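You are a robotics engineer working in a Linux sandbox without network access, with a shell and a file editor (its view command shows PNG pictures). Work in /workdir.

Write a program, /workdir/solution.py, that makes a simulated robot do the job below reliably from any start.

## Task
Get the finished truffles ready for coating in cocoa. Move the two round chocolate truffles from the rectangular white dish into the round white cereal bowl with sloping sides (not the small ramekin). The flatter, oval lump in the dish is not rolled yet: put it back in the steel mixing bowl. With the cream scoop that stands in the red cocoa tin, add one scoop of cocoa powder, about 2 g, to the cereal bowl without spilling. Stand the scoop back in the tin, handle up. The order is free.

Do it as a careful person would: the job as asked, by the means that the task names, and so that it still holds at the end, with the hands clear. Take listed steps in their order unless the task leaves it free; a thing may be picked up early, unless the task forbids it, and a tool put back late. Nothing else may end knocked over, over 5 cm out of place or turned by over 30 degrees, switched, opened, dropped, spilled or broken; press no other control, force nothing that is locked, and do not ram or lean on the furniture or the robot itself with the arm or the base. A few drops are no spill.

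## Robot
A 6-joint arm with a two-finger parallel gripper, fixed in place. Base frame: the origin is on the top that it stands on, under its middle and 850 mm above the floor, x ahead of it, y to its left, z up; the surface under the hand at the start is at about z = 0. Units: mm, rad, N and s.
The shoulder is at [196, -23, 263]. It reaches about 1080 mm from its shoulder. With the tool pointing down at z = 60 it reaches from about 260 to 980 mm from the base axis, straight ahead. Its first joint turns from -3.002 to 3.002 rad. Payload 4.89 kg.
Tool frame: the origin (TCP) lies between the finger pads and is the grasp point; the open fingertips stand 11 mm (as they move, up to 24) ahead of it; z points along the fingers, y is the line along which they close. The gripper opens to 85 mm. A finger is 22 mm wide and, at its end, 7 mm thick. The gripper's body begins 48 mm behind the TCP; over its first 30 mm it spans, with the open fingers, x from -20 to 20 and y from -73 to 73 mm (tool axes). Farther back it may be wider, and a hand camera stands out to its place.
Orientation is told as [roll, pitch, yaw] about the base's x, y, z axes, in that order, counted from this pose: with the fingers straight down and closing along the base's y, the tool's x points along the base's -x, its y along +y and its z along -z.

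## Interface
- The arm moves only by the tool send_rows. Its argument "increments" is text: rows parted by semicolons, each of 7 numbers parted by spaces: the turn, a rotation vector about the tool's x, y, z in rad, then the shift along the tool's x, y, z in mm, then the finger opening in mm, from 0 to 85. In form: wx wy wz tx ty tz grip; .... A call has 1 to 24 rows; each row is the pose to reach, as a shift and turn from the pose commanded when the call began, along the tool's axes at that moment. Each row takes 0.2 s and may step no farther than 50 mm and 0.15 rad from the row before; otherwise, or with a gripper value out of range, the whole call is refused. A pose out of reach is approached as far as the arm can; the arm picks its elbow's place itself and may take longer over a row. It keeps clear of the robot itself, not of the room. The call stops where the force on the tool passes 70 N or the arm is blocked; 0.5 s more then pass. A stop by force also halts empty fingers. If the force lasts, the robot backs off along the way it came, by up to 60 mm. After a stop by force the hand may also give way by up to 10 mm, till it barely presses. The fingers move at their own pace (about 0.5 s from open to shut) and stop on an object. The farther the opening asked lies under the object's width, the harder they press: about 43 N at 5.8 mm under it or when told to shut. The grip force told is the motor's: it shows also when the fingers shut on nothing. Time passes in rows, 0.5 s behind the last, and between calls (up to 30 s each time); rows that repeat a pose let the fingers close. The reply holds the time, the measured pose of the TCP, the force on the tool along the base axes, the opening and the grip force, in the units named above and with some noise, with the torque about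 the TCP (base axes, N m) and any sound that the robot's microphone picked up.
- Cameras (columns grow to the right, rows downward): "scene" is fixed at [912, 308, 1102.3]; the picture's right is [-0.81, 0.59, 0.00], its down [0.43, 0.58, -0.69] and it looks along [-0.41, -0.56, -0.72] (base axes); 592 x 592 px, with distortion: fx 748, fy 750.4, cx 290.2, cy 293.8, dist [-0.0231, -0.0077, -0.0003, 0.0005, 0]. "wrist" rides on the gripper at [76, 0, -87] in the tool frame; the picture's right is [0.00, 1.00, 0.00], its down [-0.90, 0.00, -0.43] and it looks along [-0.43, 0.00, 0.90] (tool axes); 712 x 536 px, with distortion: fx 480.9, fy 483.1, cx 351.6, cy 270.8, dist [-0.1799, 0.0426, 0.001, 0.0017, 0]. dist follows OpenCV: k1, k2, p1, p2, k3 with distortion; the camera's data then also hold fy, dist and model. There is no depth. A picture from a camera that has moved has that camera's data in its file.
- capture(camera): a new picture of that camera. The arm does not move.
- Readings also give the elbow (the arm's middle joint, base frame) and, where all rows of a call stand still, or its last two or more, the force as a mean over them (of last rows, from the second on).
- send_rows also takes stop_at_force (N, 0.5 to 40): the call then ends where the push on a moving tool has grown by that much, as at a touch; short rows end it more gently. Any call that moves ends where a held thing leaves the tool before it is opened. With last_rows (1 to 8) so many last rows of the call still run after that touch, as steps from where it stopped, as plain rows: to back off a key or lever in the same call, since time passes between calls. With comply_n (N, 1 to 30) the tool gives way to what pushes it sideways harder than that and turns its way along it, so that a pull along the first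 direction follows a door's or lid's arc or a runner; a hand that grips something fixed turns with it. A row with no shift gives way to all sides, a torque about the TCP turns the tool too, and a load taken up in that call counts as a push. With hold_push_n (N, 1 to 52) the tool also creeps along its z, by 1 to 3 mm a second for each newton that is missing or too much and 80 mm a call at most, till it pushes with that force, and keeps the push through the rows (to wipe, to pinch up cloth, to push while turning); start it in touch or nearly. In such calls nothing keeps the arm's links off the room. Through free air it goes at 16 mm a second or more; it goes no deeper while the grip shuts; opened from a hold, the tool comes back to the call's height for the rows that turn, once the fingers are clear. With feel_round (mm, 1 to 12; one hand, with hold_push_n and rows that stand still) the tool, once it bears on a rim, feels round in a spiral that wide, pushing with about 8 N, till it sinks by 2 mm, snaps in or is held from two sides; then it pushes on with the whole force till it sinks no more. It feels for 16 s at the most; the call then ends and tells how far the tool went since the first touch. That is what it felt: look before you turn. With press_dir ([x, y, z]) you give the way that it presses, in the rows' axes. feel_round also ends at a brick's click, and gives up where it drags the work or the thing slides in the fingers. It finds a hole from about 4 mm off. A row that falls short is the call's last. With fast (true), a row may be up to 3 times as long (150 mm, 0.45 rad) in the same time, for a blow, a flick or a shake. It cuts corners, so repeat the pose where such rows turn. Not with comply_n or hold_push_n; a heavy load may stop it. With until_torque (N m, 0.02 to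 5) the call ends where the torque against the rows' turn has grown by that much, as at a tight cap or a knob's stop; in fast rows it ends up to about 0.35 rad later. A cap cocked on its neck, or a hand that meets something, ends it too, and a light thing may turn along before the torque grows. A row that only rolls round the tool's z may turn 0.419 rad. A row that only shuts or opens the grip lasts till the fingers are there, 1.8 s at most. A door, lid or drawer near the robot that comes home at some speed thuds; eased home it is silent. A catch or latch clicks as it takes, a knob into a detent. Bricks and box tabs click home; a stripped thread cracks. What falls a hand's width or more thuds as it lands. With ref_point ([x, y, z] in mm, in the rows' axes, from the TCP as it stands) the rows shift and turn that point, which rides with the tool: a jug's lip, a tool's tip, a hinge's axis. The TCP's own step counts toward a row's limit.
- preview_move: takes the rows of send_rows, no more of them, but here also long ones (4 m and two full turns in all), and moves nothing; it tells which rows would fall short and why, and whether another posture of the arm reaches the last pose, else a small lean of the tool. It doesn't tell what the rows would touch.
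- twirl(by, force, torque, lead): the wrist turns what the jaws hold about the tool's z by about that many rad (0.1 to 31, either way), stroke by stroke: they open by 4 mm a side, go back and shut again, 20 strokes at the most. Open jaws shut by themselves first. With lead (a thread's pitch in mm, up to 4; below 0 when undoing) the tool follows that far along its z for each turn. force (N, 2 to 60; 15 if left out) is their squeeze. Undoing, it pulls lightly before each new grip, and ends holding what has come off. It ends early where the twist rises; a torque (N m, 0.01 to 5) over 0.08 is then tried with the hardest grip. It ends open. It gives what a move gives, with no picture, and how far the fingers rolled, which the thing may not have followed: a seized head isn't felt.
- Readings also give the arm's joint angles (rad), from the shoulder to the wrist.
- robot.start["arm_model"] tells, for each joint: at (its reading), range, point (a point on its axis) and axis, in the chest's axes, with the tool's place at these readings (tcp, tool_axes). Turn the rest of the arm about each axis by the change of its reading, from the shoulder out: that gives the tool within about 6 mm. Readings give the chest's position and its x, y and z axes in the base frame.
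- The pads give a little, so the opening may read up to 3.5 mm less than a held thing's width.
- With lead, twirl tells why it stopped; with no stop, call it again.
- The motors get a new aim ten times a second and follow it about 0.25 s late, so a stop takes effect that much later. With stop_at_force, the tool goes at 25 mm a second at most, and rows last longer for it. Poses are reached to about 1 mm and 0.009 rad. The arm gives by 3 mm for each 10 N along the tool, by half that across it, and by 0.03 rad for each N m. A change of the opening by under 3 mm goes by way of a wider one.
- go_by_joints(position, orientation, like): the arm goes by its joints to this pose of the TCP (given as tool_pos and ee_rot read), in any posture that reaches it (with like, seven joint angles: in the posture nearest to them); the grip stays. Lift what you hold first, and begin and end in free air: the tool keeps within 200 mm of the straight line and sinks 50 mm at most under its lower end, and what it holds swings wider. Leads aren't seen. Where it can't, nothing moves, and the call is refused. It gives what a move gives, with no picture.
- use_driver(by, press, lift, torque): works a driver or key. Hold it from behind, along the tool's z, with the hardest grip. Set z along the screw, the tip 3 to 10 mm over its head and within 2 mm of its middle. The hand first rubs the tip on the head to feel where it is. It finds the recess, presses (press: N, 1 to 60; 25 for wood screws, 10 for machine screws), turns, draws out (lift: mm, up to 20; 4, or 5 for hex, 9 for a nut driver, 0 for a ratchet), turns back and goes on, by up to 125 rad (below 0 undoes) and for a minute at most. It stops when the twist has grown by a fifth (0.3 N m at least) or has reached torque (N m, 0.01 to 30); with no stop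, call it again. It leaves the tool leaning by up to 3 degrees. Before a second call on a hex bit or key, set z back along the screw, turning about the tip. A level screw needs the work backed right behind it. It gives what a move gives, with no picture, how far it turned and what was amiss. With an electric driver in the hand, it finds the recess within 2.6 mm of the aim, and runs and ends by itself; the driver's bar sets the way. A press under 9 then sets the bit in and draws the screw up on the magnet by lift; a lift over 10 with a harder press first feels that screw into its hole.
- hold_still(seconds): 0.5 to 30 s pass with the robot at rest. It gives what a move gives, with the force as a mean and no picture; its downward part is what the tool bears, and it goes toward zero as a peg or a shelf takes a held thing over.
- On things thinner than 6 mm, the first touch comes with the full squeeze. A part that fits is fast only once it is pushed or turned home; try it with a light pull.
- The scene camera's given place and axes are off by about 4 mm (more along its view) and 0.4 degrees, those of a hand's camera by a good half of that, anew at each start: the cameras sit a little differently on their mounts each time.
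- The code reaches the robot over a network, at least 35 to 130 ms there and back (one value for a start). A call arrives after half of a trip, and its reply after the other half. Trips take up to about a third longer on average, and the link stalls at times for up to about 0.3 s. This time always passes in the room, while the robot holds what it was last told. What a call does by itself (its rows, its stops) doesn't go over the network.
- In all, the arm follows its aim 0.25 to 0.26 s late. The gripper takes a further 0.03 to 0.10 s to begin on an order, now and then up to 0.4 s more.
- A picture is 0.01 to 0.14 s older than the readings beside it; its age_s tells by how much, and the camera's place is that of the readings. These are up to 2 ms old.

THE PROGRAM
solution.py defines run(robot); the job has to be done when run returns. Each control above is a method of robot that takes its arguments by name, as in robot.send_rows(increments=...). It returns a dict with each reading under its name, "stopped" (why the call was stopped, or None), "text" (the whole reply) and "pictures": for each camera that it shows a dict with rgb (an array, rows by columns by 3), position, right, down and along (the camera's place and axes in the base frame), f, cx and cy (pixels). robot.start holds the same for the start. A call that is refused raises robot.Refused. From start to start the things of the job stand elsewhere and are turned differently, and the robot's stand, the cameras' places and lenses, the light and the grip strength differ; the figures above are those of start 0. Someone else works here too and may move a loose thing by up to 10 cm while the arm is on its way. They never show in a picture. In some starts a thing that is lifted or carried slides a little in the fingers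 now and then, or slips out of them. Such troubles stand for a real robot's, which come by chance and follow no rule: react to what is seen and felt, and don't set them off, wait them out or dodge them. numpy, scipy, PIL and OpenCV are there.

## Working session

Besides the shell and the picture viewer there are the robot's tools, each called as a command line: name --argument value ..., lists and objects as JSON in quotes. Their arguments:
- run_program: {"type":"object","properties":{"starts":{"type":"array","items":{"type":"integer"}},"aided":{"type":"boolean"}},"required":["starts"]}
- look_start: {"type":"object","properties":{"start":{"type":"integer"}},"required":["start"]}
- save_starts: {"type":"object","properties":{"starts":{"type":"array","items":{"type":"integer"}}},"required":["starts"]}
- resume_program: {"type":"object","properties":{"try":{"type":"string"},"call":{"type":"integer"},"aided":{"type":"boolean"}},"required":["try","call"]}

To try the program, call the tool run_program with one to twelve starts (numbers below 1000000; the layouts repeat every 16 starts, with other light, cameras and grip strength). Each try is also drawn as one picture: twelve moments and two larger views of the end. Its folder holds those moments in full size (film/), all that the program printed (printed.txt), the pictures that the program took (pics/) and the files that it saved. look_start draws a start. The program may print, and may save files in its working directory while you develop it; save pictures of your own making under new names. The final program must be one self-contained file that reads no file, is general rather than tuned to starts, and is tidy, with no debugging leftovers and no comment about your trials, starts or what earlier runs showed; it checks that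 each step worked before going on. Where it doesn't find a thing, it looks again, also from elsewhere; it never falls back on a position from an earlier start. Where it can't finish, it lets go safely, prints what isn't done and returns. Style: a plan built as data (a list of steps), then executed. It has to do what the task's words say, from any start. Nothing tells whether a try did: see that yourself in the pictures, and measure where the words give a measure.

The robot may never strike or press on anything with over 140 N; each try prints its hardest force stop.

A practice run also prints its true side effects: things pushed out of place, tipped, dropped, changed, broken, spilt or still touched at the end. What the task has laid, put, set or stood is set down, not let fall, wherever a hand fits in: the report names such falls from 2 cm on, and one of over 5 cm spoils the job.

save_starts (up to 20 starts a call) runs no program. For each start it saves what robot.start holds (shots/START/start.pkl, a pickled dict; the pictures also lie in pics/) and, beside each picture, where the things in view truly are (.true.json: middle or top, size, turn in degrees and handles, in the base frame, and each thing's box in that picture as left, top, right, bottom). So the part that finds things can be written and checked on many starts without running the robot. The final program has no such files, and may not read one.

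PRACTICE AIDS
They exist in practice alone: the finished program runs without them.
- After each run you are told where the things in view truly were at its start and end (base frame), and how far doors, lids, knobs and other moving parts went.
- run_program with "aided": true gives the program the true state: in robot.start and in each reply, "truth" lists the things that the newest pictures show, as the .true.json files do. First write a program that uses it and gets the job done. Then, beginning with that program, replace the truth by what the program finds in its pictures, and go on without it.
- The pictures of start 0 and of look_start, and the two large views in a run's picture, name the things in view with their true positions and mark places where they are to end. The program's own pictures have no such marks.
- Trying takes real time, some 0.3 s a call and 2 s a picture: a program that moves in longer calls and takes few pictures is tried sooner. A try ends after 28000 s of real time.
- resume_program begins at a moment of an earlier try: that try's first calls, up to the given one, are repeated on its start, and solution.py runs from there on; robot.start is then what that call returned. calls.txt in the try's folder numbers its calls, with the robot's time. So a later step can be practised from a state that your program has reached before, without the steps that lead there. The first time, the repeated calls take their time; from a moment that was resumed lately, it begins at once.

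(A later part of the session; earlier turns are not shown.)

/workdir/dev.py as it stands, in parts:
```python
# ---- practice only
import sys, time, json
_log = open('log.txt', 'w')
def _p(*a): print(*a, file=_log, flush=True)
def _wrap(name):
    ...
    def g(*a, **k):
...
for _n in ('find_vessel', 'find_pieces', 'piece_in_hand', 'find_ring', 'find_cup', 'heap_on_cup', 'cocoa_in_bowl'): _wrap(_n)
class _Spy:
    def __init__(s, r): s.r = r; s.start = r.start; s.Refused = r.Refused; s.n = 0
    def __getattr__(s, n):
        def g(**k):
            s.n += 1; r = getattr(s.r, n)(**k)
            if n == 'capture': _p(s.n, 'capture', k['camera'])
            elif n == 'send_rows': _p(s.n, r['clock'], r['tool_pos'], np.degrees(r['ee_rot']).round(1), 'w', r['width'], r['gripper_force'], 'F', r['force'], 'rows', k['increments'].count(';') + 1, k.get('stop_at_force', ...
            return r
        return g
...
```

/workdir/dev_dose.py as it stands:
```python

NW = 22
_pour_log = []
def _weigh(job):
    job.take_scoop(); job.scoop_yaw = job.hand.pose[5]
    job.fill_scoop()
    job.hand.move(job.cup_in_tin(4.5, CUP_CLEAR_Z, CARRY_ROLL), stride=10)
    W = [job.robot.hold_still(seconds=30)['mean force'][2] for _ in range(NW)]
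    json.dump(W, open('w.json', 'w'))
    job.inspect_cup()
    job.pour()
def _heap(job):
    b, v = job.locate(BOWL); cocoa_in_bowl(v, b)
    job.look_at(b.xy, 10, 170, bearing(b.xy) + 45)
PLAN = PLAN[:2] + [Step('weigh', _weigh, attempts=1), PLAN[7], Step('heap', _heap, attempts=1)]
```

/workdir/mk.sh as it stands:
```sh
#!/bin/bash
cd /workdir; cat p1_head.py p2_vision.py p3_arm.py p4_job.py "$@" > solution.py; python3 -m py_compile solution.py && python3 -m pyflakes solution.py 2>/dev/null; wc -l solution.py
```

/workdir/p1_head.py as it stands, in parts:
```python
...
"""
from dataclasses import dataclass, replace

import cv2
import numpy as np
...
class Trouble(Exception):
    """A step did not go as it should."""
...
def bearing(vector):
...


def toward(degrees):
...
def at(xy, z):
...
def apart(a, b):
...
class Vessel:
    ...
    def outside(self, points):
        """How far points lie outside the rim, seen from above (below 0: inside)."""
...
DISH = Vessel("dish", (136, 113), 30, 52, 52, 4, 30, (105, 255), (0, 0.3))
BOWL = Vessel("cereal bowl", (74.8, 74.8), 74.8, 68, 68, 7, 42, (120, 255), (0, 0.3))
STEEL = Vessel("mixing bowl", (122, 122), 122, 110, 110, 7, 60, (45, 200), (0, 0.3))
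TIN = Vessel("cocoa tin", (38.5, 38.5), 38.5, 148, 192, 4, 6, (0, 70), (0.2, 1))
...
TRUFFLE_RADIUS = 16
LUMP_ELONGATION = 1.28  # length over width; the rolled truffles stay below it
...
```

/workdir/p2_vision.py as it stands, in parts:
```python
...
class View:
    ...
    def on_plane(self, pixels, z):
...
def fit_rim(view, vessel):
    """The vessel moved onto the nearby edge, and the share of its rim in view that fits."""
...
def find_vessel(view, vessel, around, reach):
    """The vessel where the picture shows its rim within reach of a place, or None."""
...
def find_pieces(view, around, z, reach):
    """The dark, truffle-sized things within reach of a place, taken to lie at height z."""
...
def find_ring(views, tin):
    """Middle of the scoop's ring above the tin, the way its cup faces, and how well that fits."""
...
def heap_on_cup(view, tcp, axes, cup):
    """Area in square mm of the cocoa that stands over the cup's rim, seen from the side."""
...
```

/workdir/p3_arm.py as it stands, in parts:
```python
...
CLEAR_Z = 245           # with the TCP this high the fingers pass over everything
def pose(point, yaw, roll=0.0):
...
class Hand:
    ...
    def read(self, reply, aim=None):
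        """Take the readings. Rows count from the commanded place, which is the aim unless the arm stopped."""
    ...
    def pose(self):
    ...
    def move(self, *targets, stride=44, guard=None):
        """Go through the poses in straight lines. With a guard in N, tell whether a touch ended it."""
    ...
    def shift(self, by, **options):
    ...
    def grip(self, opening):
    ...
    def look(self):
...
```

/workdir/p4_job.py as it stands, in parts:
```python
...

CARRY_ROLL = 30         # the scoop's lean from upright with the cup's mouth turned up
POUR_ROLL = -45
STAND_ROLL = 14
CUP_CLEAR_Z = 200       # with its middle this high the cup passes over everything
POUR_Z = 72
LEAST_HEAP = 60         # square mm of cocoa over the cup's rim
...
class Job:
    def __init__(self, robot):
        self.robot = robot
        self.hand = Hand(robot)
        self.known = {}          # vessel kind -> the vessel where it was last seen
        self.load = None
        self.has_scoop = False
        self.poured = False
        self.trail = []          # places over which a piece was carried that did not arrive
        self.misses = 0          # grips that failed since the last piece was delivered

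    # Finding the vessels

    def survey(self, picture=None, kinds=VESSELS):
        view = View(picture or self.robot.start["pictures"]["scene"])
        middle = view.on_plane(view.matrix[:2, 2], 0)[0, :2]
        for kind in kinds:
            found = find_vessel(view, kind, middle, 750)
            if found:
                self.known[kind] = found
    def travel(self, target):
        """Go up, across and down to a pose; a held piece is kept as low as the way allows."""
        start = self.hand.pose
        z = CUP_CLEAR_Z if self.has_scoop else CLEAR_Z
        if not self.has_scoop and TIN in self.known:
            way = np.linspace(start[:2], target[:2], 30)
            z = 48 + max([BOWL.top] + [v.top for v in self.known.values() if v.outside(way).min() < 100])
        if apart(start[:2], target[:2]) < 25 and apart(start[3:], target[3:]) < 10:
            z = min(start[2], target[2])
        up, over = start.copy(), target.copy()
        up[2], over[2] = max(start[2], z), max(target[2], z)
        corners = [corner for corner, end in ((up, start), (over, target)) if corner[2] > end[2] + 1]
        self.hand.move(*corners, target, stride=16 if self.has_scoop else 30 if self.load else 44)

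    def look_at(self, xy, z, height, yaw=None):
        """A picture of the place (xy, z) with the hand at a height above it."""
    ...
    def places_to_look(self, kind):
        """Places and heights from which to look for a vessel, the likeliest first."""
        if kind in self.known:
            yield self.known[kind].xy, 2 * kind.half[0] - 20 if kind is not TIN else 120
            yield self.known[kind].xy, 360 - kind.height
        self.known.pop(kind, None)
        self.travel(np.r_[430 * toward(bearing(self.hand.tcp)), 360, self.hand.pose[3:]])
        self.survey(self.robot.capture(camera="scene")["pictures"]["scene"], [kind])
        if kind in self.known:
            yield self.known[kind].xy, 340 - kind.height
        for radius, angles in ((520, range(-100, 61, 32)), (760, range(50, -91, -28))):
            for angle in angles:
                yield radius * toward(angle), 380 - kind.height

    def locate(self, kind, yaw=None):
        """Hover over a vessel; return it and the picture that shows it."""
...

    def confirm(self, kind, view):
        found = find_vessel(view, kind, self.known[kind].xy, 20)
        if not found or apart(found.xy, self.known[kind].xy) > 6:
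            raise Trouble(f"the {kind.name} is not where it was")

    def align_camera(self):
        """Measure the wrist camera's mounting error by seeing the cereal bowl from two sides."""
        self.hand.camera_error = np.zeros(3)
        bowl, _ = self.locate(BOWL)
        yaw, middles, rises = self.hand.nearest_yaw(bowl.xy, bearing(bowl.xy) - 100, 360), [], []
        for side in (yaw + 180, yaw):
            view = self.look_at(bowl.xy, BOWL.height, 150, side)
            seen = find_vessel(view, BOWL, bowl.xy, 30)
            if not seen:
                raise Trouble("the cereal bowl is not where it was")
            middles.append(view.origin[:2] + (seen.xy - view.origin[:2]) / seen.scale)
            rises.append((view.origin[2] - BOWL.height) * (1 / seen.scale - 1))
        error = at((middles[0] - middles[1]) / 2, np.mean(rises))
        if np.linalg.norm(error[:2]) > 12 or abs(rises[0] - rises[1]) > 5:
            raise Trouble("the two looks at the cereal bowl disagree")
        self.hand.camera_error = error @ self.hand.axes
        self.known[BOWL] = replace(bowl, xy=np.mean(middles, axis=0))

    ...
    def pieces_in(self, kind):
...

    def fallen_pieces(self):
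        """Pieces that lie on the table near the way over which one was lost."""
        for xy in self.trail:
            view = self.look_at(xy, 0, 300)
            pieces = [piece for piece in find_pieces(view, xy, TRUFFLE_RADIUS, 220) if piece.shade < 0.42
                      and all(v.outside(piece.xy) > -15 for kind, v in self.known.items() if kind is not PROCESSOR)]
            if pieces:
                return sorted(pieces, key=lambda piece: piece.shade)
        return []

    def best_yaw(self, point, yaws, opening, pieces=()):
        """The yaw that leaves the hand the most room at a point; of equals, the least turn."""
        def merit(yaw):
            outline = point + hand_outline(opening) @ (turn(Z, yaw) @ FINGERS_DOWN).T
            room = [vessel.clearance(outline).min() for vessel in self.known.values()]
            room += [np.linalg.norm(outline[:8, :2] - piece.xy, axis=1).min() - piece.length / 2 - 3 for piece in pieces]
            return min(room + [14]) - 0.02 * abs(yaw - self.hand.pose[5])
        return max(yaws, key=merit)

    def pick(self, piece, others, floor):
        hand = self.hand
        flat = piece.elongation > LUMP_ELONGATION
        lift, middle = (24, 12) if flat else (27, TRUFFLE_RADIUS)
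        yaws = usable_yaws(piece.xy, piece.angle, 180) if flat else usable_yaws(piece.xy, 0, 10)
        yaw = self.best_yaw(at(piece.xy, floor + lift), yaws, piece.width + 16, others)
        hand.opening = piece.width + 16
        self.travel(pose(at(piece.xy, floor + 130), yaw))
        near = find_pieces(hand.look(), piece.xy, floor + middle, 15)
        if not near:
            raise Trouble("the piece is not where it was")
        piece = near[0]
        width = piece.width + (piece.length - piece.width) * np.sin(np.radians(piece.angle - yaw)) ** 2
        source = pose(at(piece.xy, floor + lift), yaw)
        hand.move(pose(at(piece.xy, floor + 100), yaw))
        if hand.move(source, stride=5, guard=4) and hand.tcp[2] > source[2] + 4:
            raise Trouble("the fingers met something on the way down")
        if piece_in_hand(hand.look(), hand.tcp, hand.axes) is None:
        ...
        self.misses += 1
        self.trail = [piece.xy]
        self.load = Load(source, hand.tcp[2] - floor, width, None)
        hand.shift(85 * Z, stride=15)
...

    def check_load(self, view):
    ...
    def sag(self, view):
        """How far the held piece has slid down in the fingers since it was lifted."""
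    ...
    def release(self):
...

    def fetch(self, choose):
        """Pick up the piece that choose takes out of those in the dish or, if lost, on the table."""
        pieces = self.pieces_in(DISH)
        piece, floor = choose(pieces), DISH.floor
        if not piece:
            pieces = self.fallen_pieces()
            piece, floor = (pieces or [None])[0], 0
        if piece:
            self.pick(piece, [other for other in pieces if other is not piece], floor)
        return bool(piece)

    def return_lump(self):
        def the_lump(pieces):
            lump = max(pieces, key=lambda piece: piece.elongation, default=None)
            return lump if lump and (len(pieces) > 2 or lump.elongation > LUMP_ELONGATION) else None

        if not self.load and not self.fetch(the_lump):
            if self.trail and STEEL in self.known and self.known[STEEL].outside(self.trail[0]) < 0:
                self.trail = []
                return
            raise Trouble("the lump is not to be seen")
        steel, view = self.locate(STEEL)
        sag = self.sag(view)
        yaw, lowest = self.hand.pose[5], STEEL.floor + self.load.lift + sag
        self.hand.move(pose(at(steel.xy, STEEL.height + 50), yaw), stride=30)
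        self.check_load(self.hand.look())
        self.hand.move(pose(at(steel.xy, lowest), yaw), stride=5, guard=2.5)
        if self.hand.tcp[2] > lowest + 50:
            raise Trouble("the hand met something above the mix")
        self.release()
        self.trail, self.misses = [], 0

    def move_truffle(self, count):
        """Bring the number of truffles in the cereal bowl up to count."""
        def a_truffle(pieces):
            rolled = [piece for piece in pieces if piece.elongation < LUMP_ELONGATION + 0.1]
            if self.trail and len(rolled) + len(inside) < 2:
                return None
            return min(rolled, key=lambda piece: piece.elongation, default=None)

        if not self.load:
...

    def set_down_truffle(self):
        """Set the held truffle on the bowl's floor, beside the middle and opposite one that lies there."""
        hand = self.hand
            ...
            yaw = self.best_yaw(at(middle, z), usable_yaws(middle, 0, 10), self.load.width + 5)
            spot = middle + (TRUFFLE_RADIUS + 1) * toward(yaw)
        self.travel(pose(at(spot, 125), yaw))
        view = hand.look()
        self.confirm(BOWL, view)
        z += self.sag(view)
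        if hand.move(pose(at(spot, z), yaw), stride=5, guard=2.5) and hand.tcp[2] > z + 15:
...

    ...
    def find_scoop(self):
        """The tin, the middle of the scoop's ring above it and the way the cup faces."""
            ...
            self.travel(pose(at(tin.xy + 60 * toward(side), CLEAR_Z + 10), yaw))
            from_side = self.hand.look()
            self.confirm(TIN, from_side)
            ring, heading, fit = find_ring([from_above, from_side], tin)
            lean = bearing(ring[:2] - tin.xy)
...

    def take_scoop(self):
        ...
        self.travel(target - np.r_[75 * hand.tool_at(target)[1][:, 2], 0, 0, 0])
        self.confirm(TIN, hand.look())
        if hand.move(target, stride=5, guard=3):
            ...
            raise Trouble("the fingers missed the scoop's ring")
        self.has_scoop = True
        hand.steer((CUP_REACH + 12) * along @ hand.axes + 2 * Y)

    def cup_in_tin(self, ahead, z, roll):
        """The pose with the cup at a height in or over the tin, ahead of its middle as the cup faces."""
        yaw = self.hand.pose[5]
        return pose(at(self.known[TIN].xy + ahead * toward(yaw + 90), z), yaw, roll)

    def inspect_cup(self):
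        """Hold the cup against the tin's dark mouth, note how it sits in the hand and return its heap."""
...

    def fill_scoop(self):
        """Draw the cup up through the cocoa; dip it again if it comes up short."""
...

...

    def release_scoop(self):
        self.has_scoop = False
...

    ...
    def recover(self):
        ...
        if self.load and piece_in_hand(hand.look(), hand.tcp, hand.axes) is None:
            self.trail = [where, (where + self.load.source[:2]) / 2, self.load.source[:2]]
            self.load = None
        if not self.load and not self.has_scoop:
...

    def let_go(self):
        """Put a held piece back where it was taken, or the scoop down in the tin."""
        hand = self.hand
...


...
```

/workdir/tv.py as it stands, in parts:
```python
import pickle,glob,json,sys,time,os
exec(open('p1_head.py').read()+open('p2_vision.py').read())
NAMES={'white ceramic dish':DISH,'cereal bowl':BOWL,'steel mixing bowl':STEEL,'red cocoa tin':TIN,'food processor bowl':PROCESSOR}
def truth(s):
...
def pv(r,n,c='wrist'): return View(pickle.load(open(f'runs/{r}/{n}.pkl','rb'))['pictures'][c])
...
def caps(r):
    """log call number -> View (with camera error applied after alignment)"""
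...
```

View /workdir/v/a.png

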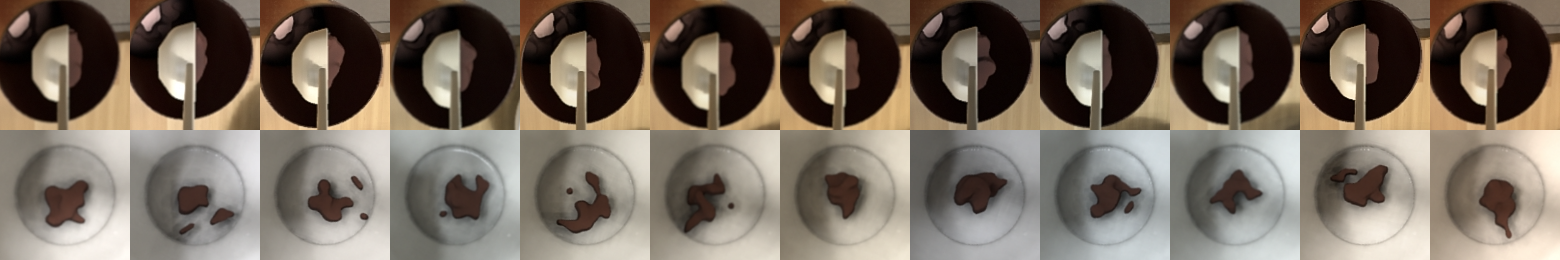

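```bash
cd /workdir
python3 - <<'EOF'
s=open('p4_job.py').read()
def rep(a,b):
    global s
    assert s.count(a)==1,a
    s=s.replace(a,b)
def between(a,b,new):
    global s
    i=s.index(a); j=s.index(b,i); s=s[:i]+new+s[j:]
rep("CARRY_ROLL = 30 ","LOOK_HEIGHT = {DISH: 250, BOWL: 130, STEEL: 160, TIN: 120}    # of the TCP over the rim\n\nCARRY_ROLL = 30 ")
between("        self.has_scoop = False\n        self.poured","    # Finding the vessels",'''        self.losses = []         # places over which a piece left the fingers
        self.misses = 0          # grips made since the last piece was set down
        self.lump_is_back = False
        self.has_scoop = False
        self.scoop_yaw = 0.0     # with which the scoop stood in the tin
        self.tipped = False      # whether the scoop has been tipped over the cereal bowl

''')
between("        start = self.hand.pose\n        z = CUP","        up, over =",'''        start = self.hand.pose
        z = CUP_CLEAR_Z if self.has_scoop else CLEAR_Z
        if self.load and TIN in self.known:
            way = np.linspace(start[:2], target[:2], 30)
            z = 48 + max([BOWL.top] + [v.top for v in self.known.values() if v.outside(way).min() < 100])
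        if not self.has_scoop and apart(start[:2], target[:2]) < 50 and apart(start[3:], target[3:]) < 20:
            z = 0
''')
rep("            yield self.known[kind].xy, 2 * kind.half[0] - 20 if kind is not TIN else 120\n","            yield self.known[kind].xy, 60 if self.load and kind is BOWL else LOOK_HEIGHT[kind]\n")
between("    def confirm(","    def align_camera",'''    def confirm(self, kind):
        """Take a picture and return it if it shows the vessel's rim where it was last seen."""
        view = self.hand.look()
        found, share = fit_rim(view, self.known[kind])
        if share < 0.45 or apart(found.xy, self.known[kind].xy) > 6:
            raise Trouble(f"the {kind.name} is not where it was")
        return view

''')
between("    def fallen_pieces","    def best_yaw",'''    def strays(self):
        """Look by look, the pieces that lie on the table where one was lost or round the dish."""
        for xy in self.losses + [self.known[DISH].xy + 130 * toward(angle) for angle in (90, 180, 270, 0)]:
            xy = xy * min(1, 880 / np.linalg.norm(xy))
            yield [piece for piece in find_pieces(self.look_at(xy, 0, 300), xy, TRUFFLE_RADIUS, 220)
                   if piece.shade < 0.42 and all(v.outside(piece.xy) > -15 for v in self.known.values())]

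''')
rep("        self.trail = [piece.xy]\n","")
between("    def fetch(","    def set_down_truffle",'''    def fetch(self, choose):
        """Pick up the piece that choose takes out of those in the dish, or else of those on the table."""
        in_dish = self.pieces_in(DISH)
        for pieces in chain([in_dish], self.strays()):
            piece = choose(pieces)
            if piece:
                others = [other for other in pieces if other is not piece]
                return self.pick(piece, others, DISH.floor if pieces is in_dish else 0)
        raise Trouble("it is not to be seen")

    def return_lump(self):
        def the_lump(pieces):
            lump = max(pieces, key=lambda piece: piece.elongation, default=None)
            return lump if lump and (len(pieces) > 2 or lump.elongation > LUMP_ELONGATION) else None

        fell_in = self.losses and STEEL in self.known and self.known[STEEL].outside(self.losses[0]) < -20
        if self.load or not fell_in:
            if not self.load:
                self.fetch(the_lump)
            self.set_down_lump()
        self.lump_is_back = True

    def set_down_lump(self):
        """Lower the held lump in the middle of the mixing bowl until it touches the mix."""
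        hand = self.hand
        steel, view = self.locate(STEEL)
        yaw, lowest = hand.pose[5], STEEL.floor + self.load.lift + self.sag(view)
        hand.move(pose(at(steel.xy, STEEL.height + 50), yaw), stride=30)
        self.check_load(hand.look())
        hand.move(pose(at(steel.xy, lowest), yaw), stride=5, guard=2.5)
        if hand.tcp[2] > lowest + 40:
            raise Trouble("the hand met something above the mix")
        self.release()

    def move_truffle(self, count):
        """Bring the number of truffles in the cereal bowl up to count."""
        def a_truffle(pieces):
            rolled = [piece for piece in pieces if self.lump_is_back or piece.elongation < LUMP_ELONGATION]
            return min(rolled, key=lambda piece: piece.elongation, default=None)

        if not self.load:
            if len(self.pieces_in(BOWL)) >= count:
                return
            self.fetch(a_truffle)
        self.set_down_truffle()
        if len(self.pieces_in(BOWL)) < count:
            raise Trouble("too few truffles show in the cereal bowl")

''')
rep("        self.load = None\n        hand.grip(max(","        self.load, self.misses = None, 0\n        hand.grip(max(")
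rep("spot = middle + (TRUFFLE_RADIUS + 1) * toward(yaw)","spot = middle - (TRUFFLE_RADIUS + 1) * toward(yaw)")
between("        view = hand.look()\n        self.confirm(BOWL, view)","        self.release()",'''        z += self.sag(self.confirm(BOWL))
        if hand.move(pose(at(spot, 88), yaw), stride=5, guard=2):
            raise Trouble("the hand met something over the bowl")
        self.confirm(BOWL)
        if hand.move(pose(at(spot, z), yaw), stride=5, guard=2.5) and hand.tcp[2] > z + 15:
            raise Trouble("the hand met something above the bowl's floor")
''')
rep('''            from_side = self.hand.look()
            self.confirm(TIN, from_side)
            ring, heading, fit = find_ring([from_above, from_side], tin)''','''            ring, heading, fit = find_ring([from_above, self.confirm(TIN)], tin)''')
rep("self.confirm(TIN, hand.look())","self.confirm(TIN)")
rep("        self.has_scoop = True\n","        self.has_scoop, self.scoop_yaw = True, target[5]\n")
rep("        yaw = self.hand.pose[5]\n        return pose(at(self.known[TIN].xy + ahead * toward(yaw + 90), z), yaw, roll)","        return pose(at(self.known[TIN].xy + ahead * toward(self.scoop_yaw + 90), z), self.scoop_yaw, roll)")
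rep("        view = hand.look()\n        self.confirm(TIN, view)\n","        view = self.confirm(TIN)\n")
between("    def fill_scoop","    def release_scoop",'''    def lower_cup(self, ahead, roll):
        """Take the cup from over the tin down to its floor."""
        hand = self.hand
        hand.move(self.cup_in_tin(0, TIN.height + 28, roll), stride=12)
        for z, highest in ((110, 120), (22, 55)):
            hand.move(self.cup_in_tin(ahead, z, roll), stride=5, guard=3)
            if hand.pose[2] > highest:
                raise Trouble("the scoop met something on the way into the tin")
            self.confirm(TIN)

    def draw_up(self):
        """Lift the cup straight up through the cocoa, which fills it."""
        heights = (max(30, self.hand.pose[2]), TIN.height + 25)
        self.hand.move(*(self.cup_in_tin(4.5, z, DRAW_ROLL) for z in heights), stride=8)

    def pour(self):
        hand = self.hand
        hand.move(self.cup_in_tin(4.5, CUP_CLEAR_Z, CARRY_ROLL), stride=10)
        bowl, _ = self.locate(BOWL, bearing(self.known.get(BOWL, self.known[TIN]).xy) - 5)
        yaw = bearing(bowl.xy) - 5
        over, near, inside = (pose(at(bowl.xy, z), yaw, CARRY_ROLL) for z in (CUP_CLEAR_Z, 115, POUR_Z))
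        hand.move(over, near, stride=16)
        self.confirm(BOWL)
        if hand.move(inside, stride=5, guard=2):
            hand.shift(10 * Z)
        self.confirm(BOWL)
        place = hand.pose[:3]
        hand.move(pose(place, yaw, 0), stride=16)
        self.confirm(BOWL)
        self.tipped = True
        for roll in (POUR_ROLL, POUR_ROLL - 12):
            hand.move(pose(place, yaw, roll), stride=16)
            self.robot.hold_still(seconds=0.5)
            if heap_on_cup(hand.look(), hand.tcp, hand.axes, hand.tip) < LEAST_HEAP / 2:
                break
        hand.move(pose(place, yaw, CARRY_ROLL), over, stride=20)

    def add_cocoa(self):
        if self.has_scoop:
            self.locate(TIN, self.scoop_yaw)
        elif self.tipped:
            return
        else:
            self.take_scoop()
            self.draw_up()
        for _ in range(4):
            if self.inspect_cup() > LEAST_HEAP:
                return self.pour()
            if self.tipped:
                return
            self.lower_cup(-5, 9)
            self.hand.move(self.cup_in_tin(6, self.hand.pose[2] + 1, DRAW_ROLL), stride=4)
            self.draw_up()
        raise Trouble("the scoop comes up empty")

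    def stand_scoop(self):
        if self.has_scoop:
            self.locate(TIN, self.scoop_yaw)
            self.inspect_cup()
            self.lower_cup(5, STAND_ROLL)
            self.release_scoop()
        self.find_scoop()

''')
rep("STAND_ROLL = 14\n","DRAW_ROLL = 15\nSTAND_ROLL = 14\n")
rep("            self.trail = [where, (where + self.load.source[:2]) / 2, self.load.source[:2]]\n","            self.losses = [where, (where + self.load.source[:2]) / 2] + self.losses[:2]\n")
rep('''        """Put a held piece back where it was taken, or the scoop down in the tin."""''','''        """Put a held piece back where it was taken."""''')
open('p4_job.py','w').write(s)
s=open('p1_head.py').read()
rep("from dataclasses import dataclass, replace\n","from dataclasses import dataclass, replace\nfrom itertools import chain\n")
open('p1_head.py','w').write(s)
s=open('dev.py').read()
rep("class _Spy:","_confirm = Job.confirm\ndef _c(job, kind):\n    look = job.hand.look\n    def l():\n        v = look(); f, sh = fit_rim(v, job.known[kind]); _p('    confirm', kind.name, (f.xy - job.known[kind].xy).round(1), round(sh, 2)); return v\n    job.hand.look = l\n    try: return _confirm(job, kind)\n    finally: del job.hand.look\nJob.confirm = _c\nclass _Spy:")
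s=s.replace("import sys, time, json\n","import sys, time, json\nnp.set_printoptions(suppress=True)\n")
open('dev.py','w').write(s)
EOF
./mk.sh dev.py
cat > t10.py <<'EOF'
from tv import *
# false positives of the tin / bowl in views of other things, smear as a piece
for r in ['013_start0','013_start23']:
    T=truth(int(r[9:]))
    for n,v in caps(r).items():
        c=v.on_plane([[351,200]],100)[0,:2]
        f=find_vessel(v,TIN,c,180)
        if f and apart(f.xy,T['red cocoa tin'])>15: print(r,n,'false tin',f.xy.round(),round(f.scale,2),fit_rim(v,f)[1])
for s in range(20,32):
    r=f'011_start{s}';T=truth(s)
    for n in ('m0','m1'):
        v=pv(r,n); f=find_vessel(v,TIN,T['steel mixing bowl'],180)
        if f: print(r,n,'false tin',f.xy.round(),round(f.scale,2),fit_rim(v,f)[1])
    for n in ('b0','d0','t0'):
        v=pv(r,n); c=v.on_plane([[351,200]],16)[0,:2]; t=time.time()
        P=[p for p in find_pieces(v,c,16,260) if apart(p.xy,T['white ceramic dish'])>130 and apart(p.xy,T['cereal bowl'])>60]
        if P: print(r,n,[(p.xy.round(),round(p.length),round(p.width),round(p.shade,2),round(p.fit,2)) for p in P],round(time.time()-t,1))
EOF
python3 t10.py
```

```text
1028 solution.py
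013_start0 2 false tin [ 774. -343.] 1.0 0.717948717948718
013_start0 19 false tin [ 255. -544.] 0.95 0.875
013_start0 28 false tin [ 777. -348.] 1.0 0.7435897435897436
013_start0 40 false tin [ 779. -347.] 1.01 0.6829268292682927
013_start0 49 false tin [ 778. -346.] 1.0 0.775
013_start0 51 false tin [ 778. -348.] 1.0 0.7435897435897436
013_start0 63 false tin [ 777. -349.] 1.0 0.725
013_start0 72 false tin [ 777. -347.] 1.0 0.725
013_start0 90 false tin [ 845. -331.] 1.05 0.5
013_start0 96 false tin [ 767. -323.] 1.02 0.6351351351351351
013_start0 113 false tin [ 778. -345.] 1.01 0.7209302325581395
013_start23 19 false tin [ 177. -535.] 0.92 0.8916666666666667
013_start23 47 false tin [ 590. -366.] 0.94 0.8260869565217391
013_start23 53 false tin [ 644. -361.] 1.01 0.6984126984126984
013_start23 107 false tin [ 776. -244.] 1.02 0.7066666666666667
011_start20 m0 false tin [ 150. -472.] 0.96 0.9166666666666666
011_start20 m1 false tin [ 252. -524.] 0.97 0.5394736842105263
011_start20 b0 [(array([ 497., -276.]), 39, 24, np.float32(0.57), np.float64(0.88))] 0.9
011_start20 t0 [(array([510., -77.]), 41, 32, np.float32(0.11), np.float64(0.72)), (array([510., -23.]), 38, 34, np.float32(0.35), np.float64(0.67)), (array([ 564., -222.]), 47, 25, np.float32(0.46), np.float64(0.6))] 2.0
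011_start21 m0 false tin [ 286. -500.] 0.97 0.8083333333333333
011_start21 m1 false tin [ 399. -554.] 0.99 0.5277777777777778
011_start21 b0 [(array([ 496., -273.]), 38, 24, np.float32(0.5), np.float64(0.87))] 0.6
011_start21 t0 [(array([509., -79.]), 40, 34, np.float32(0.15), np.float64(0.72)), (array([513., -20.]), 50, 37, np.float32(0.19), np.float64(0.65))] 1.8
011_start22 m0 false tin [ 146. -503.] 0.94 0.8833333333333333
011_start22 m1 false tin [ 255. -549.] 0.99 0.5333333333333333
011_start22 b0 [(array([ 499., -323.]), 37, 23, np.float32(0.51), np.float64(0.87))] 1.1
011_start22 t0 [(array([ 510., -126.]), 41, 34, np.float32(0.17), np.float64(0.7)), (array([513., -68.]), 48, 37, np.float32(0.28), np.float64(0.7))] 1.9
011_start23 m0 false tin [ 158. -533.] 0.95 0.825
011_start23 t0 [(array([ 515., -127.]), 40, 31, np.float32(0.12), np.float64(0.73)), (array([518., -71.]), 44, 36, np.float32(0.3), np.float64(0.67)), (array([ 551., -101.]), 50, 34, np.float32(0.27), np.float64(0.67))] 1.7
011_start24 m0 false tin [ 235. -585.] 0.97 0.85
011_start24 m1 false tin [ 341. -641.] 0.98 0.5342465753424658
011_start24 b0 [(array([ 497., -375.]), 38, 25, np.float32(0.52), np.float64(0.88))] 1.2
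011_start24 t0 [(array([ 511., -175.]), 39, 33, np.float32(0.14), np.float64(0.73)), (array([ 514., -125.]), 39, 22, np.float32(0.47), np.float64(0.73)), (array([ 549., -288.]), 50, 25, np.float32(0.46), np.float64(0.6))] 1.9
011_start25 b0 [(array([ 497., -321.]), 36, 24, np.float32(0.49), np.float64(0.87))] 1.0
011_start25 t0 [(array([ 510., -129.]), 45, 35, np.float32(0.13), np.float64(0.75)), (array([510., -72.]), 42, 37, np.float32(0.31), np.float64(0.68)), (array([ 548., -106.]), 46, 35, np.float32(0.21), np.float64(0.63))] 1.7
011_start26 m0 false tin [ 262. -578.] 0.96 0.7916666666666666
011_start26 m1 false tin [ 369. -628.] 0.96 0.5070422535211268
011_start26 b0 [(array([ 491., -376.]), 41, 24, np.float32(0.53), np.float64(0.88))] 1.0
011_start26 t0 [(array([ 509., -129.]), 41, 33, np.float32(0.32), np.float64(0.73)), (array([ 511., -186.]), 43, 36, np.float32(0.12), np.float64(0.72)), (array([ 548., -330.]), 48, 27, np.float32(0.4), np.float64(0.65))] 1.8
011_start27 m0 false tin [ 274. -485.] 0.95 0.7833333333333333
011_start27 m1 false tin [ 373. -536.] 0.97 0.5384615384615384
011_start27 b0 [(array([ 498., -272.]), 37, 23, np.float32(0.49), np.float64(0.87))] 0.9
011_start27 t0 [(array([508., -78.]), 40, 35, np.float32(0.14), np.float64(0.72)), (array([511., -21.]), 48, 37, np.float32(0.3), np.float64(0.68))] 1.7
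011_start28 m0 false tin [ 289. -564.] 0.96 0.8833333333333333
011_start28 m1 false tin [ 393. -616.] 0.99 0.5416666666666666
011_start28 t0 [(array([ 511., -130.]), 40, 34, np.float32(0.13), np.float64(0.72)), (array([513., -74.]), 42, 38, np.float32(0.29), np.float64(0.65)), (array([ 556., -246.]), 47, 26, np.float32(0.4), np.float64(0.6))] 1.9
011_start29 m0 false tin [ 304. -528.] 0.95 0.8666666666666667
011_start29 m1 false tin [ 292. -639.] 0.95 0.5555555555555556
011_start29 b0 [(array([ 498., -323.]), 39, 26, np.float32(0.52), np.float64(0.92))] 1.1
011_start29 t0 [(array([ 509., -126.]), 42, 32, np.float32(0.11), np.float64(0.75)), (array([510., -71.]), 40, 36, np.float32(0.35), np.float64(0.63))] 1.8
011_start30 m0 false tin [ 307. -578.] 0.93 0.8416666666666667
011_start30 m1 false tin [ 293. -690.] 0.99 0.5443037974683544
011_start30 t0 [(array([ 506., -128.]), 38, 31, np.float32(0.15), np.float64(0.7)), (array([507., -74.]), 39, 35, np.float32(0.37), np.float64(0.7))] 1.8
011_start31 m0 false tin [ 148. -531.] 0.95 0.8166666666666667
011_start31 m1 false tin [ 251. -582.] 0.96 0.5714285714285714
011_start31 b0 [(array([ 498., -328.]), 40, 23, np.float32(0.57), np.float64(0.87))] 0.9
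011_start31 t0 [(array([ 511., -128.]), 38, 31, np.float32(0.13), np.float64(0.7)), (array([512., -73.]), 40, 32, np.float32(0.43), np.float64(0.68))] 1.6
```

run_program --starts '[100,101,102,103,104,105,106,107,108,109,110,111]'

```text
start 100: the program ran to its end; ended at 214 s after 122 calls; force stops 0; side effects: none; picture: runs/015_start100/film.png
truly, at the start (base frame, mm): chocolate truffle middle [688.0, -438.0, 20.0]; cereal bowl middle [634.0, -244.0, 34.0], turned -19.0 degrees; chocolate truffle middle [683.0, -488.0, 21.0]; truffle mix lump middle [633.0, -536.0, 16.0]; steel mixing bowl middle [161.0, -498.0, 55.0], turned -23.0 degrees; cream scoop middle [507.0, -50.0, 96.0], turned 180.0 degrees; red cocoa tin middle [530.0, -50.0, 74.0], turned -90.0 degrees; wooden spatula middle [366.0, -149.0, 85.0], turned 10.0 degrees; sponge middle [330.0, 100.0, 16.0]; food processor bowl middle [333.0, -161.0, 73.0], turned -155.0 degrees
truly, at the end (base frame, mm): chocolate truffle middle [629.0, -228.0, 23.0]; cereal bowl middle [634.0, -244.0, 34.0], turned -19.0 degrees; chocolate truffle middle [639.0, -261.0, 24.0]; truffle mix lump middle [162.0, -498.0, 39.0]; steel mixing bowl middle [161.0, -498.0, 55.0], turned -23.0 degrees; cream scoop middle [507.0, -48.0, 96.0], turned 177.0 degrees; red cocoa tin middle [530.0, -50.0, 74.0], turned -90.0 degrees; wooden spatula middle [366.0, -149.0, 85.0], turned 10.0 degrees; food processor bowl middle [333.0, -161.0, 73.0], turned -155.0 degrees
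All done.

start 101: the program ran to its end; ended at 219 s after 125 calls; force stops 0; side effects: none; picture: runs/015_start101/film.png
truly, at the start (base frame, mm): chocolate truffle middle [688.0, -438.0, 20.0]; cereal bowl middle [647.0, -232.0, 34.0], turned 53.0 degrees; chocolate truffle middle [683.0, -488.0, 21.0]; truffle mix lump middle [633.0, -536.0, 16.0]; steel mixing bowl middle [304.0, -524.0, 55.0], turned 94.0 degrees; cream scoop middle [507.0, -50.0, 96.0], turned 180.0 degrees; red cocoa tin middle [530.0, -50.0, 74.0], turned -90.0 degrees; wooden spatula middle [366.0, -149.0, 85.0], turned 10.0 degrees; food processor bowl middle [333.0, -161.0, 73.0], turned -155.0 degrees
truly, at the end (base frame, mm): chocolate truffle middle [655.0, -243.0, 23.0]; cereal bowl middle [647.0, -232.0, 34.0], turned 53.0 degrees; chocolate truffle middle [637.0, -216.0, 24.0]; truffle mix lump middle [302.0, -523.0, 41.0]; steel mixing bowl middle [304.0, -524.0, 55.0], turned 94.0 degrees; cream scoop middle [506.0, -49.0, 96.0], turned 177.0 degrees; red cocoa tin middle [529.0, -50.0, 74.0], turned -90.0 degrees; wooden spatula middle [366.0, -149.0, 85.0], turned 10.0 degrees; food processor bowl middle [333.0, -161.0, 73.0], turned -155.0 degrees; sponge middle [330.0, 100.0, 16.0]
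All done.

start 102: the program ran to its end; ended at 228 s after 128 calls; force stops 0; side effects: none; picture: runs/015_start102/film.png
truly, at the start (base frame, mm): chocolate truffle middle [688.0, -487.0, 20.0]; cereal bowl middle [662.0, -291.0, 34.0], turned -153.0 degrees; chocolate truffle middle [683.0, -537.0, 21.0]; truffle mix lump middle [633.0, -586.0, 16.0]; steel mixing bowl middle [161.0, -523.0, 55.0], turned 172.0 degrees; cream scoop middle [507.0, -100.0, 96.0], turned 180.0 degrees; red cocoa tin middle [530.0, -100.0, 74.0], turned -90.0 degrees; wooden spatula middle [367.0, -199.0, 85.0], turned 10.0 degrees; sponge middle [330.0, 50.0, 16.0]; food processor bowl middle [333.0, -211.0, 73.0], turned -155.0 degrees
truly, at the end (base frame, mm): chocolate truffle middle [655.0, -274.0, 23.0]; cereal bowl middle [662.0, -291.0, 34.0], turned -153.0 degrees; chocolate truffle middle [667.0, -309.0, 24.0]; truffle mix lump middle [158.0, -529.0, 39.0]; steel mixing bowl middle [161.0, -523.0, 55.0], turned 172.0 degrees; cream scoop middle [507.0, -101.0, 99.0], turned 177.0 degrees; red cocoa tin middle [530.0, -100.0, 74.0], turned -90.0 degrees; wooden spatula middle [367.0, -199.0, 85.0], turned 10.0 degrees; food processor bowl middle [333.0, -211.0, 73.0], turned -155.0 degrees; sponge middle [330.0, 50.0, 16.0]
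All done.

start 103: the program ran to its end; ended at 227 s after 126 calls; force stops 0; side effects: none; picture: runs/015_start103/film.png
truly, at the start (base frame, mm): chocolate truffle middle [688.0, -487.0, 20.0]; cereal bowl middle [589.0, -316.0, 34.0], turned -106.0 degrees; chocolate truffle middle [683.0, -537.0, 21.0]; truffle mix lump middle [633.0, -586.0, 16.0]; steel mixing bowl middle [169.0, -560.0, 55.0], turned 145.0 degrees; cream scoop middle [507.0, -100.0, 96.0], turned 180.0 degrees; red cocoa tin middle [530.0, -100.0, 74.0], turned -90.0 degrees; wooden spatula middle [367.0, -199.0, 85.0], turned 10.0 degrees; food processor bowl middle [333.0, -211.0, 73.0], turned -155.0 degrees; chocolate truffle mix middle [166.0, -561.0, 17.0]
truly, at the end (base frame, mm): chocolate truffle middle [595.0, -331.0, 23.0]; cereal bowl middle [589.0, -316.0, 34.0], turned -106.0 degrees; chocolate truffle middle [583.0, -299.0, 24.0]; truffle mix lump middle [179.0, -571.0, 36.0]; steel mixing bowl middle [169.0, -560.0, 55.0], turned 145.0 degrees; cream scoop middle [508.0, -100.0, 95.0], turned 179.0 degrees; red cocoa tin middle [530.0, -100.0, 74.0], turned -90.0 degrees; wooden spatula middle [367.0, -199.0, 85.0], turned 10.0 degrees; food processor bowl middle [333.0, -211.0, 73.0], turned -155.0 degrees
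All done.

start 104: the program ran to its end; ended at 226 s after 124 calls; force stops 0; side effects: none; picture: runs/015_start104/film.png
truly, at the start (base frame, mm): chocolate truffle middle [688.0, -537.0, 20.0]; cereal bowl middle [612.0, -327.0, 34.0], turned -156.0 degrees; chocolate truffle middle [683.0, -587.0, 21.0]; truffle mix lump middle [633.0, -636.0, 16.0]; steel mixing bowl middle [247.0, -613.0, 55.0], turned 6.0 degrees; cream scoop middle [507.0, -150.0, 96.0], turned 180.0 degrees; red cocoa tin middle [530.0, -150.0, 74.0], turned -90.0 degrees
truly, at the end (base frame, mm): chocolate truffle middle [619.0, -342.0, 23.0]; cereal bowl middle [612.0, -327.0, 34.0], turned -156.0 degrees; chocolate truffle middle [604.0, -312.0, 24.0]; steel mixing bowl middle [247.0, -613.0, 55.0], turned 6.0 degrees; cream scoop middle [508.0, -149.0, 99.0], turned -176.0 degrees; red cocoa tin middle [530.0, -150.0, 74.0], turned -90.0 degrees; wooden spatula middle [367.0, -249.0, 85.0], turned 10.0 degrees; food processor bowl middle [333.0, -261.0, 73.0], turned -155.0 degrees; sponge middle [330.0, 0.0, 16.0]
All done.

start 105: the program ran to its end; ended at 226 s after 125 calls; force stops 0; side effects: none; picture: runs/015_start105/film.png
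truly, at the start (base frame, mm): chocolate truffle middle [688.0, -487.0, 20.0]; cereal bowl middle [635.0, -264.0, 34.0], turned -164.0 degrees; chocolate truffle middle [683.0, -537.0, 21.0]; truffle mix lump middle [633.0, -586.0, 16.0]; steel mixing bowl middle [320.0, -583.0, 55.0], turned 89.0 degrees; cream scoop middle [507.0, -100.0, 96.0], turned 180.0 degrees; red cocoa tin middle [530.0, -100.0, 74.0], turned -90.0 degrees; wooden spatula middle [367.0, -199.0, 85.0], turned 10.0 degrees; food processor bowl middle [333.0, -211.0, 73.0], turned -155.0 degrees; chocolate truffle mix middle [317.0, -581.0, 17.0]
truly, at the end (base frame, mm): chocolate truffle middle [640.0, -278.0, 23.0]; cereal bowl middle [635.0, -264.0, 34.0], turned -164.0 degrees; chocolate truffle middle [628.0, -248.0, 24.0]; truffle mix lump middle [317.0, -595.0, 38.0]; steel mixing bowl middle [320.0, -583.0, 55.0], turned 89.0 degrees; cream scoop middle [506.0, -99.0, 96.0], turned 175.0 degrees; red cocoa tin middle [530.0, -100.0, 74.0], turned -90.0 degrees; wooden spatula middle [367.0, -199.0, 85.0], turned 10.0 degrees; food processor bowl middle [333.0, -211.0, 73.0], turned -155.0 degrees; sponge middle [330.0, 50.0, 16.0]
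All done.

start 106: the program ran to its end; ended at 230 s after 129 calls; force stops 0; side effects: none; picture: runs/015_start106/film.png
truly, at the start (base frame, mm): chocolate truffle middle [688.0, -538.0, 20.0]; cereal bowl middle [615.0, -355.0, 34.0], turned 13.0 degrees; chocolate truffle middle [683.0, -588.0, 21.0]; truffle mix lump middle [633.0, -636.0, 16.0]; steel mixing bowl middle [283.0, -599.0, 55.0], turned 97.0 degrees; cream scoop middle [507.0, -150.0, 96.0], turned 180.0 degrees; red cocoa tin middle [530.0, -150.0, 74.0], turned -90.0 degrees; wooden spatula middle [366.0, -249.0, 85.0], turned 10.0 degrees; food processor bowl middle [333.0, -261.0, 73.0], turned -155.0 degrees; sponge middle [330.0, 0.0, 16.0]; teaspoon middle [190.0, 0.0, 7.0], turned -75.0 degrees
truly, at the end (base frame, mm): chocolate truffle middle [609.0, -338.0, 23.0]; cereal bowl middle [615.0, -355.0, 34.0], turned 13.0 degrees; chocolate truffle middle [621.0, -372.0, 24.0]; steel mixing bowl middle [283.0, -599.0, 55.0], turned 97.0 degrees; cream scoop middle [507.0, -149.0, 97.0], turned 176.0 degrees; red cocoa tin middle [530.0, -150.0, 74.0], turned -90.0 degrees; wooden spatula middle [366.0, -249.0, 85.0], turned 10.0 degrees; food processor bowl middle [333.0, -261.0, 73.0], turned -155.0 degrees; sponge middle [330.0, 0.0, 16.0]
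All done.

start 107: the program ran to its end; ended at 224 s after 124 calls; force stops 0; side effects: none; picture: runs/015_start107/film.png
truly, at the start (base frame, mm): chocolate truffle middle [688.0, -437.0, 20.0]; cereal bowl middle [667.0, -243.0, 34.0], turned 84.0 degrees; chocolate truffle middle [683.0, -487.0, 21.0]; truffle mix lump middle [633.0, -536.0, 16.0]; steel mixing bowl middle [285.0, -509.0, 55.0], turned -75.0 degrees; cream scoop middle [507.0, -50.0, 96.0], turned 180.0 degrees; red cocoa tin middle [530.0, -50.0, 74.0], turned -90.0 degrees; sponge middle [330.0, 100.0, 16.0]; wooden spatula middle [367.0, -149.0, 85.0], turned 10.0 degrees; food processor bowl middle [333.0, -161.0, 73.0], turned -155.0 degrees
truly, at the end (base frame, mm): chocolate truffle middle [660.0, -226.0, 23.0]; cereal bowl middle [667.0, -243.0, 34.0], turned 85.0 degrees; chocolate truffle middle [675.0, -260.0, 24.0]; truffle mix lump middle [284.0, -504.0, 39.0]; steel mixing bowl middle [285.0, -509.0, 55.0], turned -75.0 degrees; cream scoop middle [507.0, -51.0, 96.0], turned -179.0 degrees; red cocoa tin middle [530.0, -50.0, 74.0], turned -90.0 degrees; wooden spatula middle [367.0, -149.0, 85.0], turned 10.0 degrees; food processor bowl middle [333.0, -161.0, 73.0], turned -155.0 degrees; sponge middle [330.0, 100.0, 16.0]
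All done.

start 108: the program ran to its end; ended at 226 s after 124 calls; force stops 0; side effects: none; picture: runs/015_start108/film.png
truly, at the start (base frame, mm): chocolate truffle middle [688.0, -487.0, 20.0]; cereal bowl middle [587.0, -306.0, 34.0], turned -104.0 degrees; chocolate truffle middle [683.0, -537.0, 21.0]; truffle mix lump middle [633.0, -586.0, 16.0]; steel mixing bowl middle [298.0, -585.0, 55.0], turned -70.0 degrees; cream scoop middle [507.0, -100.0, 96.0], turned 180.0 degrees; red cocoa tin middle [530.0, -100.0, 74.0], turned -90.0 degrees; wooden spatula middle [367.0, -199.0, 85.0], turned 10.0 degrees; food processor bowl middle [333.0, -211.0, 73.0], turned -155.0 degrees
truly, at the end (base frame, mm): chocolate truffle middle [581.0, -289.0, 23.0]; cereal bowl middle [587.0, -306.0, 34.0], turned -104.0 degrees; chocolate truffle middle [596.0, -320.0, 24.0]; truffle mix lump middle [295.0, -582.0, 40.0]; steel mixing bowl middle [298.0, -585.0, 55.0], turned -70.0 degrees; cream scoop middle [508.0, -99.0, 95.0], turned 177.0 degrees; red cocoa tin middle [530.0, -100.0, 74.0], turned -90.0 degrees; wooden spatula middle [367.0, -199.0, 85.0], turned 10.0 degrees; food processor bowl middle [333.0, -211.0, 73.0], turned -155.0 degrees
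All done.

start 109: the program ran to its end; ended at 217 s after 122 calls; force stops 0; side effects: none; picture: runs/015_start109/film.png
truly, at the start (base frame, mm): chocolate truffle middle [688.0, -487.0, 20.0]; cereal bowl middle [597.0, -264.0, 34.0], turned 133.0 degrees; chocolate truffle middle [683.0, -537.0, 21.0]; truffle mix lump middle [633.0, -586.0, 16.0]; steel mixing bowl middle [313.0, -552.0, 55.0], turned -67.0 degrees; cream scoop middle [507.0, -100.0, 96.0], turned 180.0 degrees; red cocoa tin middle [530.0, -100.0, 74.0], turned -90.0 degrees; wooden spatula middle [367.0, -199.0, 85.0], turned 10.0 degrees; food processor bowl middle [333.0, -211.0, 73.0], turned -155.0 degrees
truly, at the end (base frame, mm): chocolate truffle middle [590.0, -246.0, 23.0]; cereal bowl middle [597.0, -264.0, 34.0], turned 133.0 degrees; chocolate truffle middle [601.0, -281.0, 24.0]; truffle mix lump middle [320.0, -564.0, 37.0]; steel mixing bowl middle [313.0, -552.0, 55.0], turned -67.0 degrees; cream scoop middle [506.0, -100.0, 96.0], turned -180.0 degrees; red cocoa tin middle [529.0, -100.0, 74.0], turned -90.0 degrees; wooden spatula middle [367.0, -199.0, 85.0], turned 10.0 degrees; food processor bowl middle [333.0, -211.0, 73.0], turned -155.0 degrees; sponge middle [330.0, 50.0, 16.0]
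All done.

start 110: the program ran to its end; ended at 228 s after 125 calls; force stops 0; side effects: none; picture: runs/015_start110/film.png
truly, at the start (base frame, mm): chocolate truffle middle [688.0, -487.0, 20.0]; cereal bowl middle [571.0, -263.0, 34.0], turned 99.0 degrees; chocolate truffle middle [683.0, -537.0, 21.0]; truffle mix lump middle [633.0, -586.0, 16.0]; steel mixing bowl middle [316.0, -599.0, 55.0], turned -101.0 degrees; cream scoop middle [507.0, -100.0, 96.0], turned 180.0 degrees; red cocoa tin middle [530.0, -100.0, 74.0], turned -90.0 degrees; wooden spatula middle [367.0, -199.0, 85.0], turned 10.0 degrees; food processor bowl middle [333.0, -211.0, 73.0], turned -155.0 degrees
truly, at the end (base frame, mm): chocolate truffle middle [566.0, -249.0, 23.0]; cereal bowl middle [571.0, -263.0, 34.0], turned 98.0 degrees; chocolate truffle middle [577.0, -281.0, 24.0]; truffle mix lump middle [320.0, -598.0, 40.0]; steel mixing bowl middle [316.0, -599.0, 55.0], turned -101.0 degrees; cream scoop middle [508.0, -99.0, 99.0], turned -180.0 degrees; red cocoa tin middle [530.0, -100.0, 74.0], turned -90.0 degrees; wooden spatula middle [367.0, -199.0, 85.0], turned 10.0 degrees; food processor bowl middle [333.0, -211.0, 73.0], turned -155.0 degrees; sponge middle [330.0, 50.0, 16.0]
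All done.

start 111: the program ran to its end; ended at 231 s after 123 calls; force stops 0; side effects: none; picture: runs/015_start111/film.png
truly, at the start (base frame, mm): chocolate truffle middle [688.0, -487.0, 20.0]; cereal bowl middle [647.0, -324.0, 34.0], turned -80.0 degrees; chocolate truffle middle [683.0, -537.0, 21.0]; truffle mix lump middle [633.0, -586.0, 16.0]; steel mixing bowl middle [165.0, -553.0, 55.0], turned 97.0 degrees; cream scoop middle [507.0, -100.0, 96.0], turned 180.0 degrees; red cocoa tin middle [530.0, -100.0, 74.0], turned -90.0 degrees; wooden spatula middle [367.0, -199.0, 85.0], turned 10.0 degrees; food processor bowl middle [333.0, -211.0, 73.0], turned -155.0 degrees; sponge middle [330.0, 50.0, 16.0]
truly, at the end (base frame, mm): chocolate truffle middle [643.0, -308.0, 23.0]; cereal bowl middle [647.0, -324.0, 34.0], turned -80.0 degrees; chocolate truffle middle [654.0, -344.0, 24.0]; truffle mix lump middle [160.0, -538.0, 38.0]; steel mixing bowl middle [165.0, -553.0, 55.0], turned 97.0 degrees; cream scoop middle [507.0, -103.0, 97.0], turned -178.0 degrees; red cocoa tin middle [530.0, -100.0, 74.0], turned -90.0 degrees; wooden spatula middle [367.0, -199.0, 85.0], turned 10.0 degrees; food processor bowl middle [333.0, -211.0, 73.0], turned -155.0 degrees; sponge middle [330.0, 50.0, 16.0]
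All done.
```

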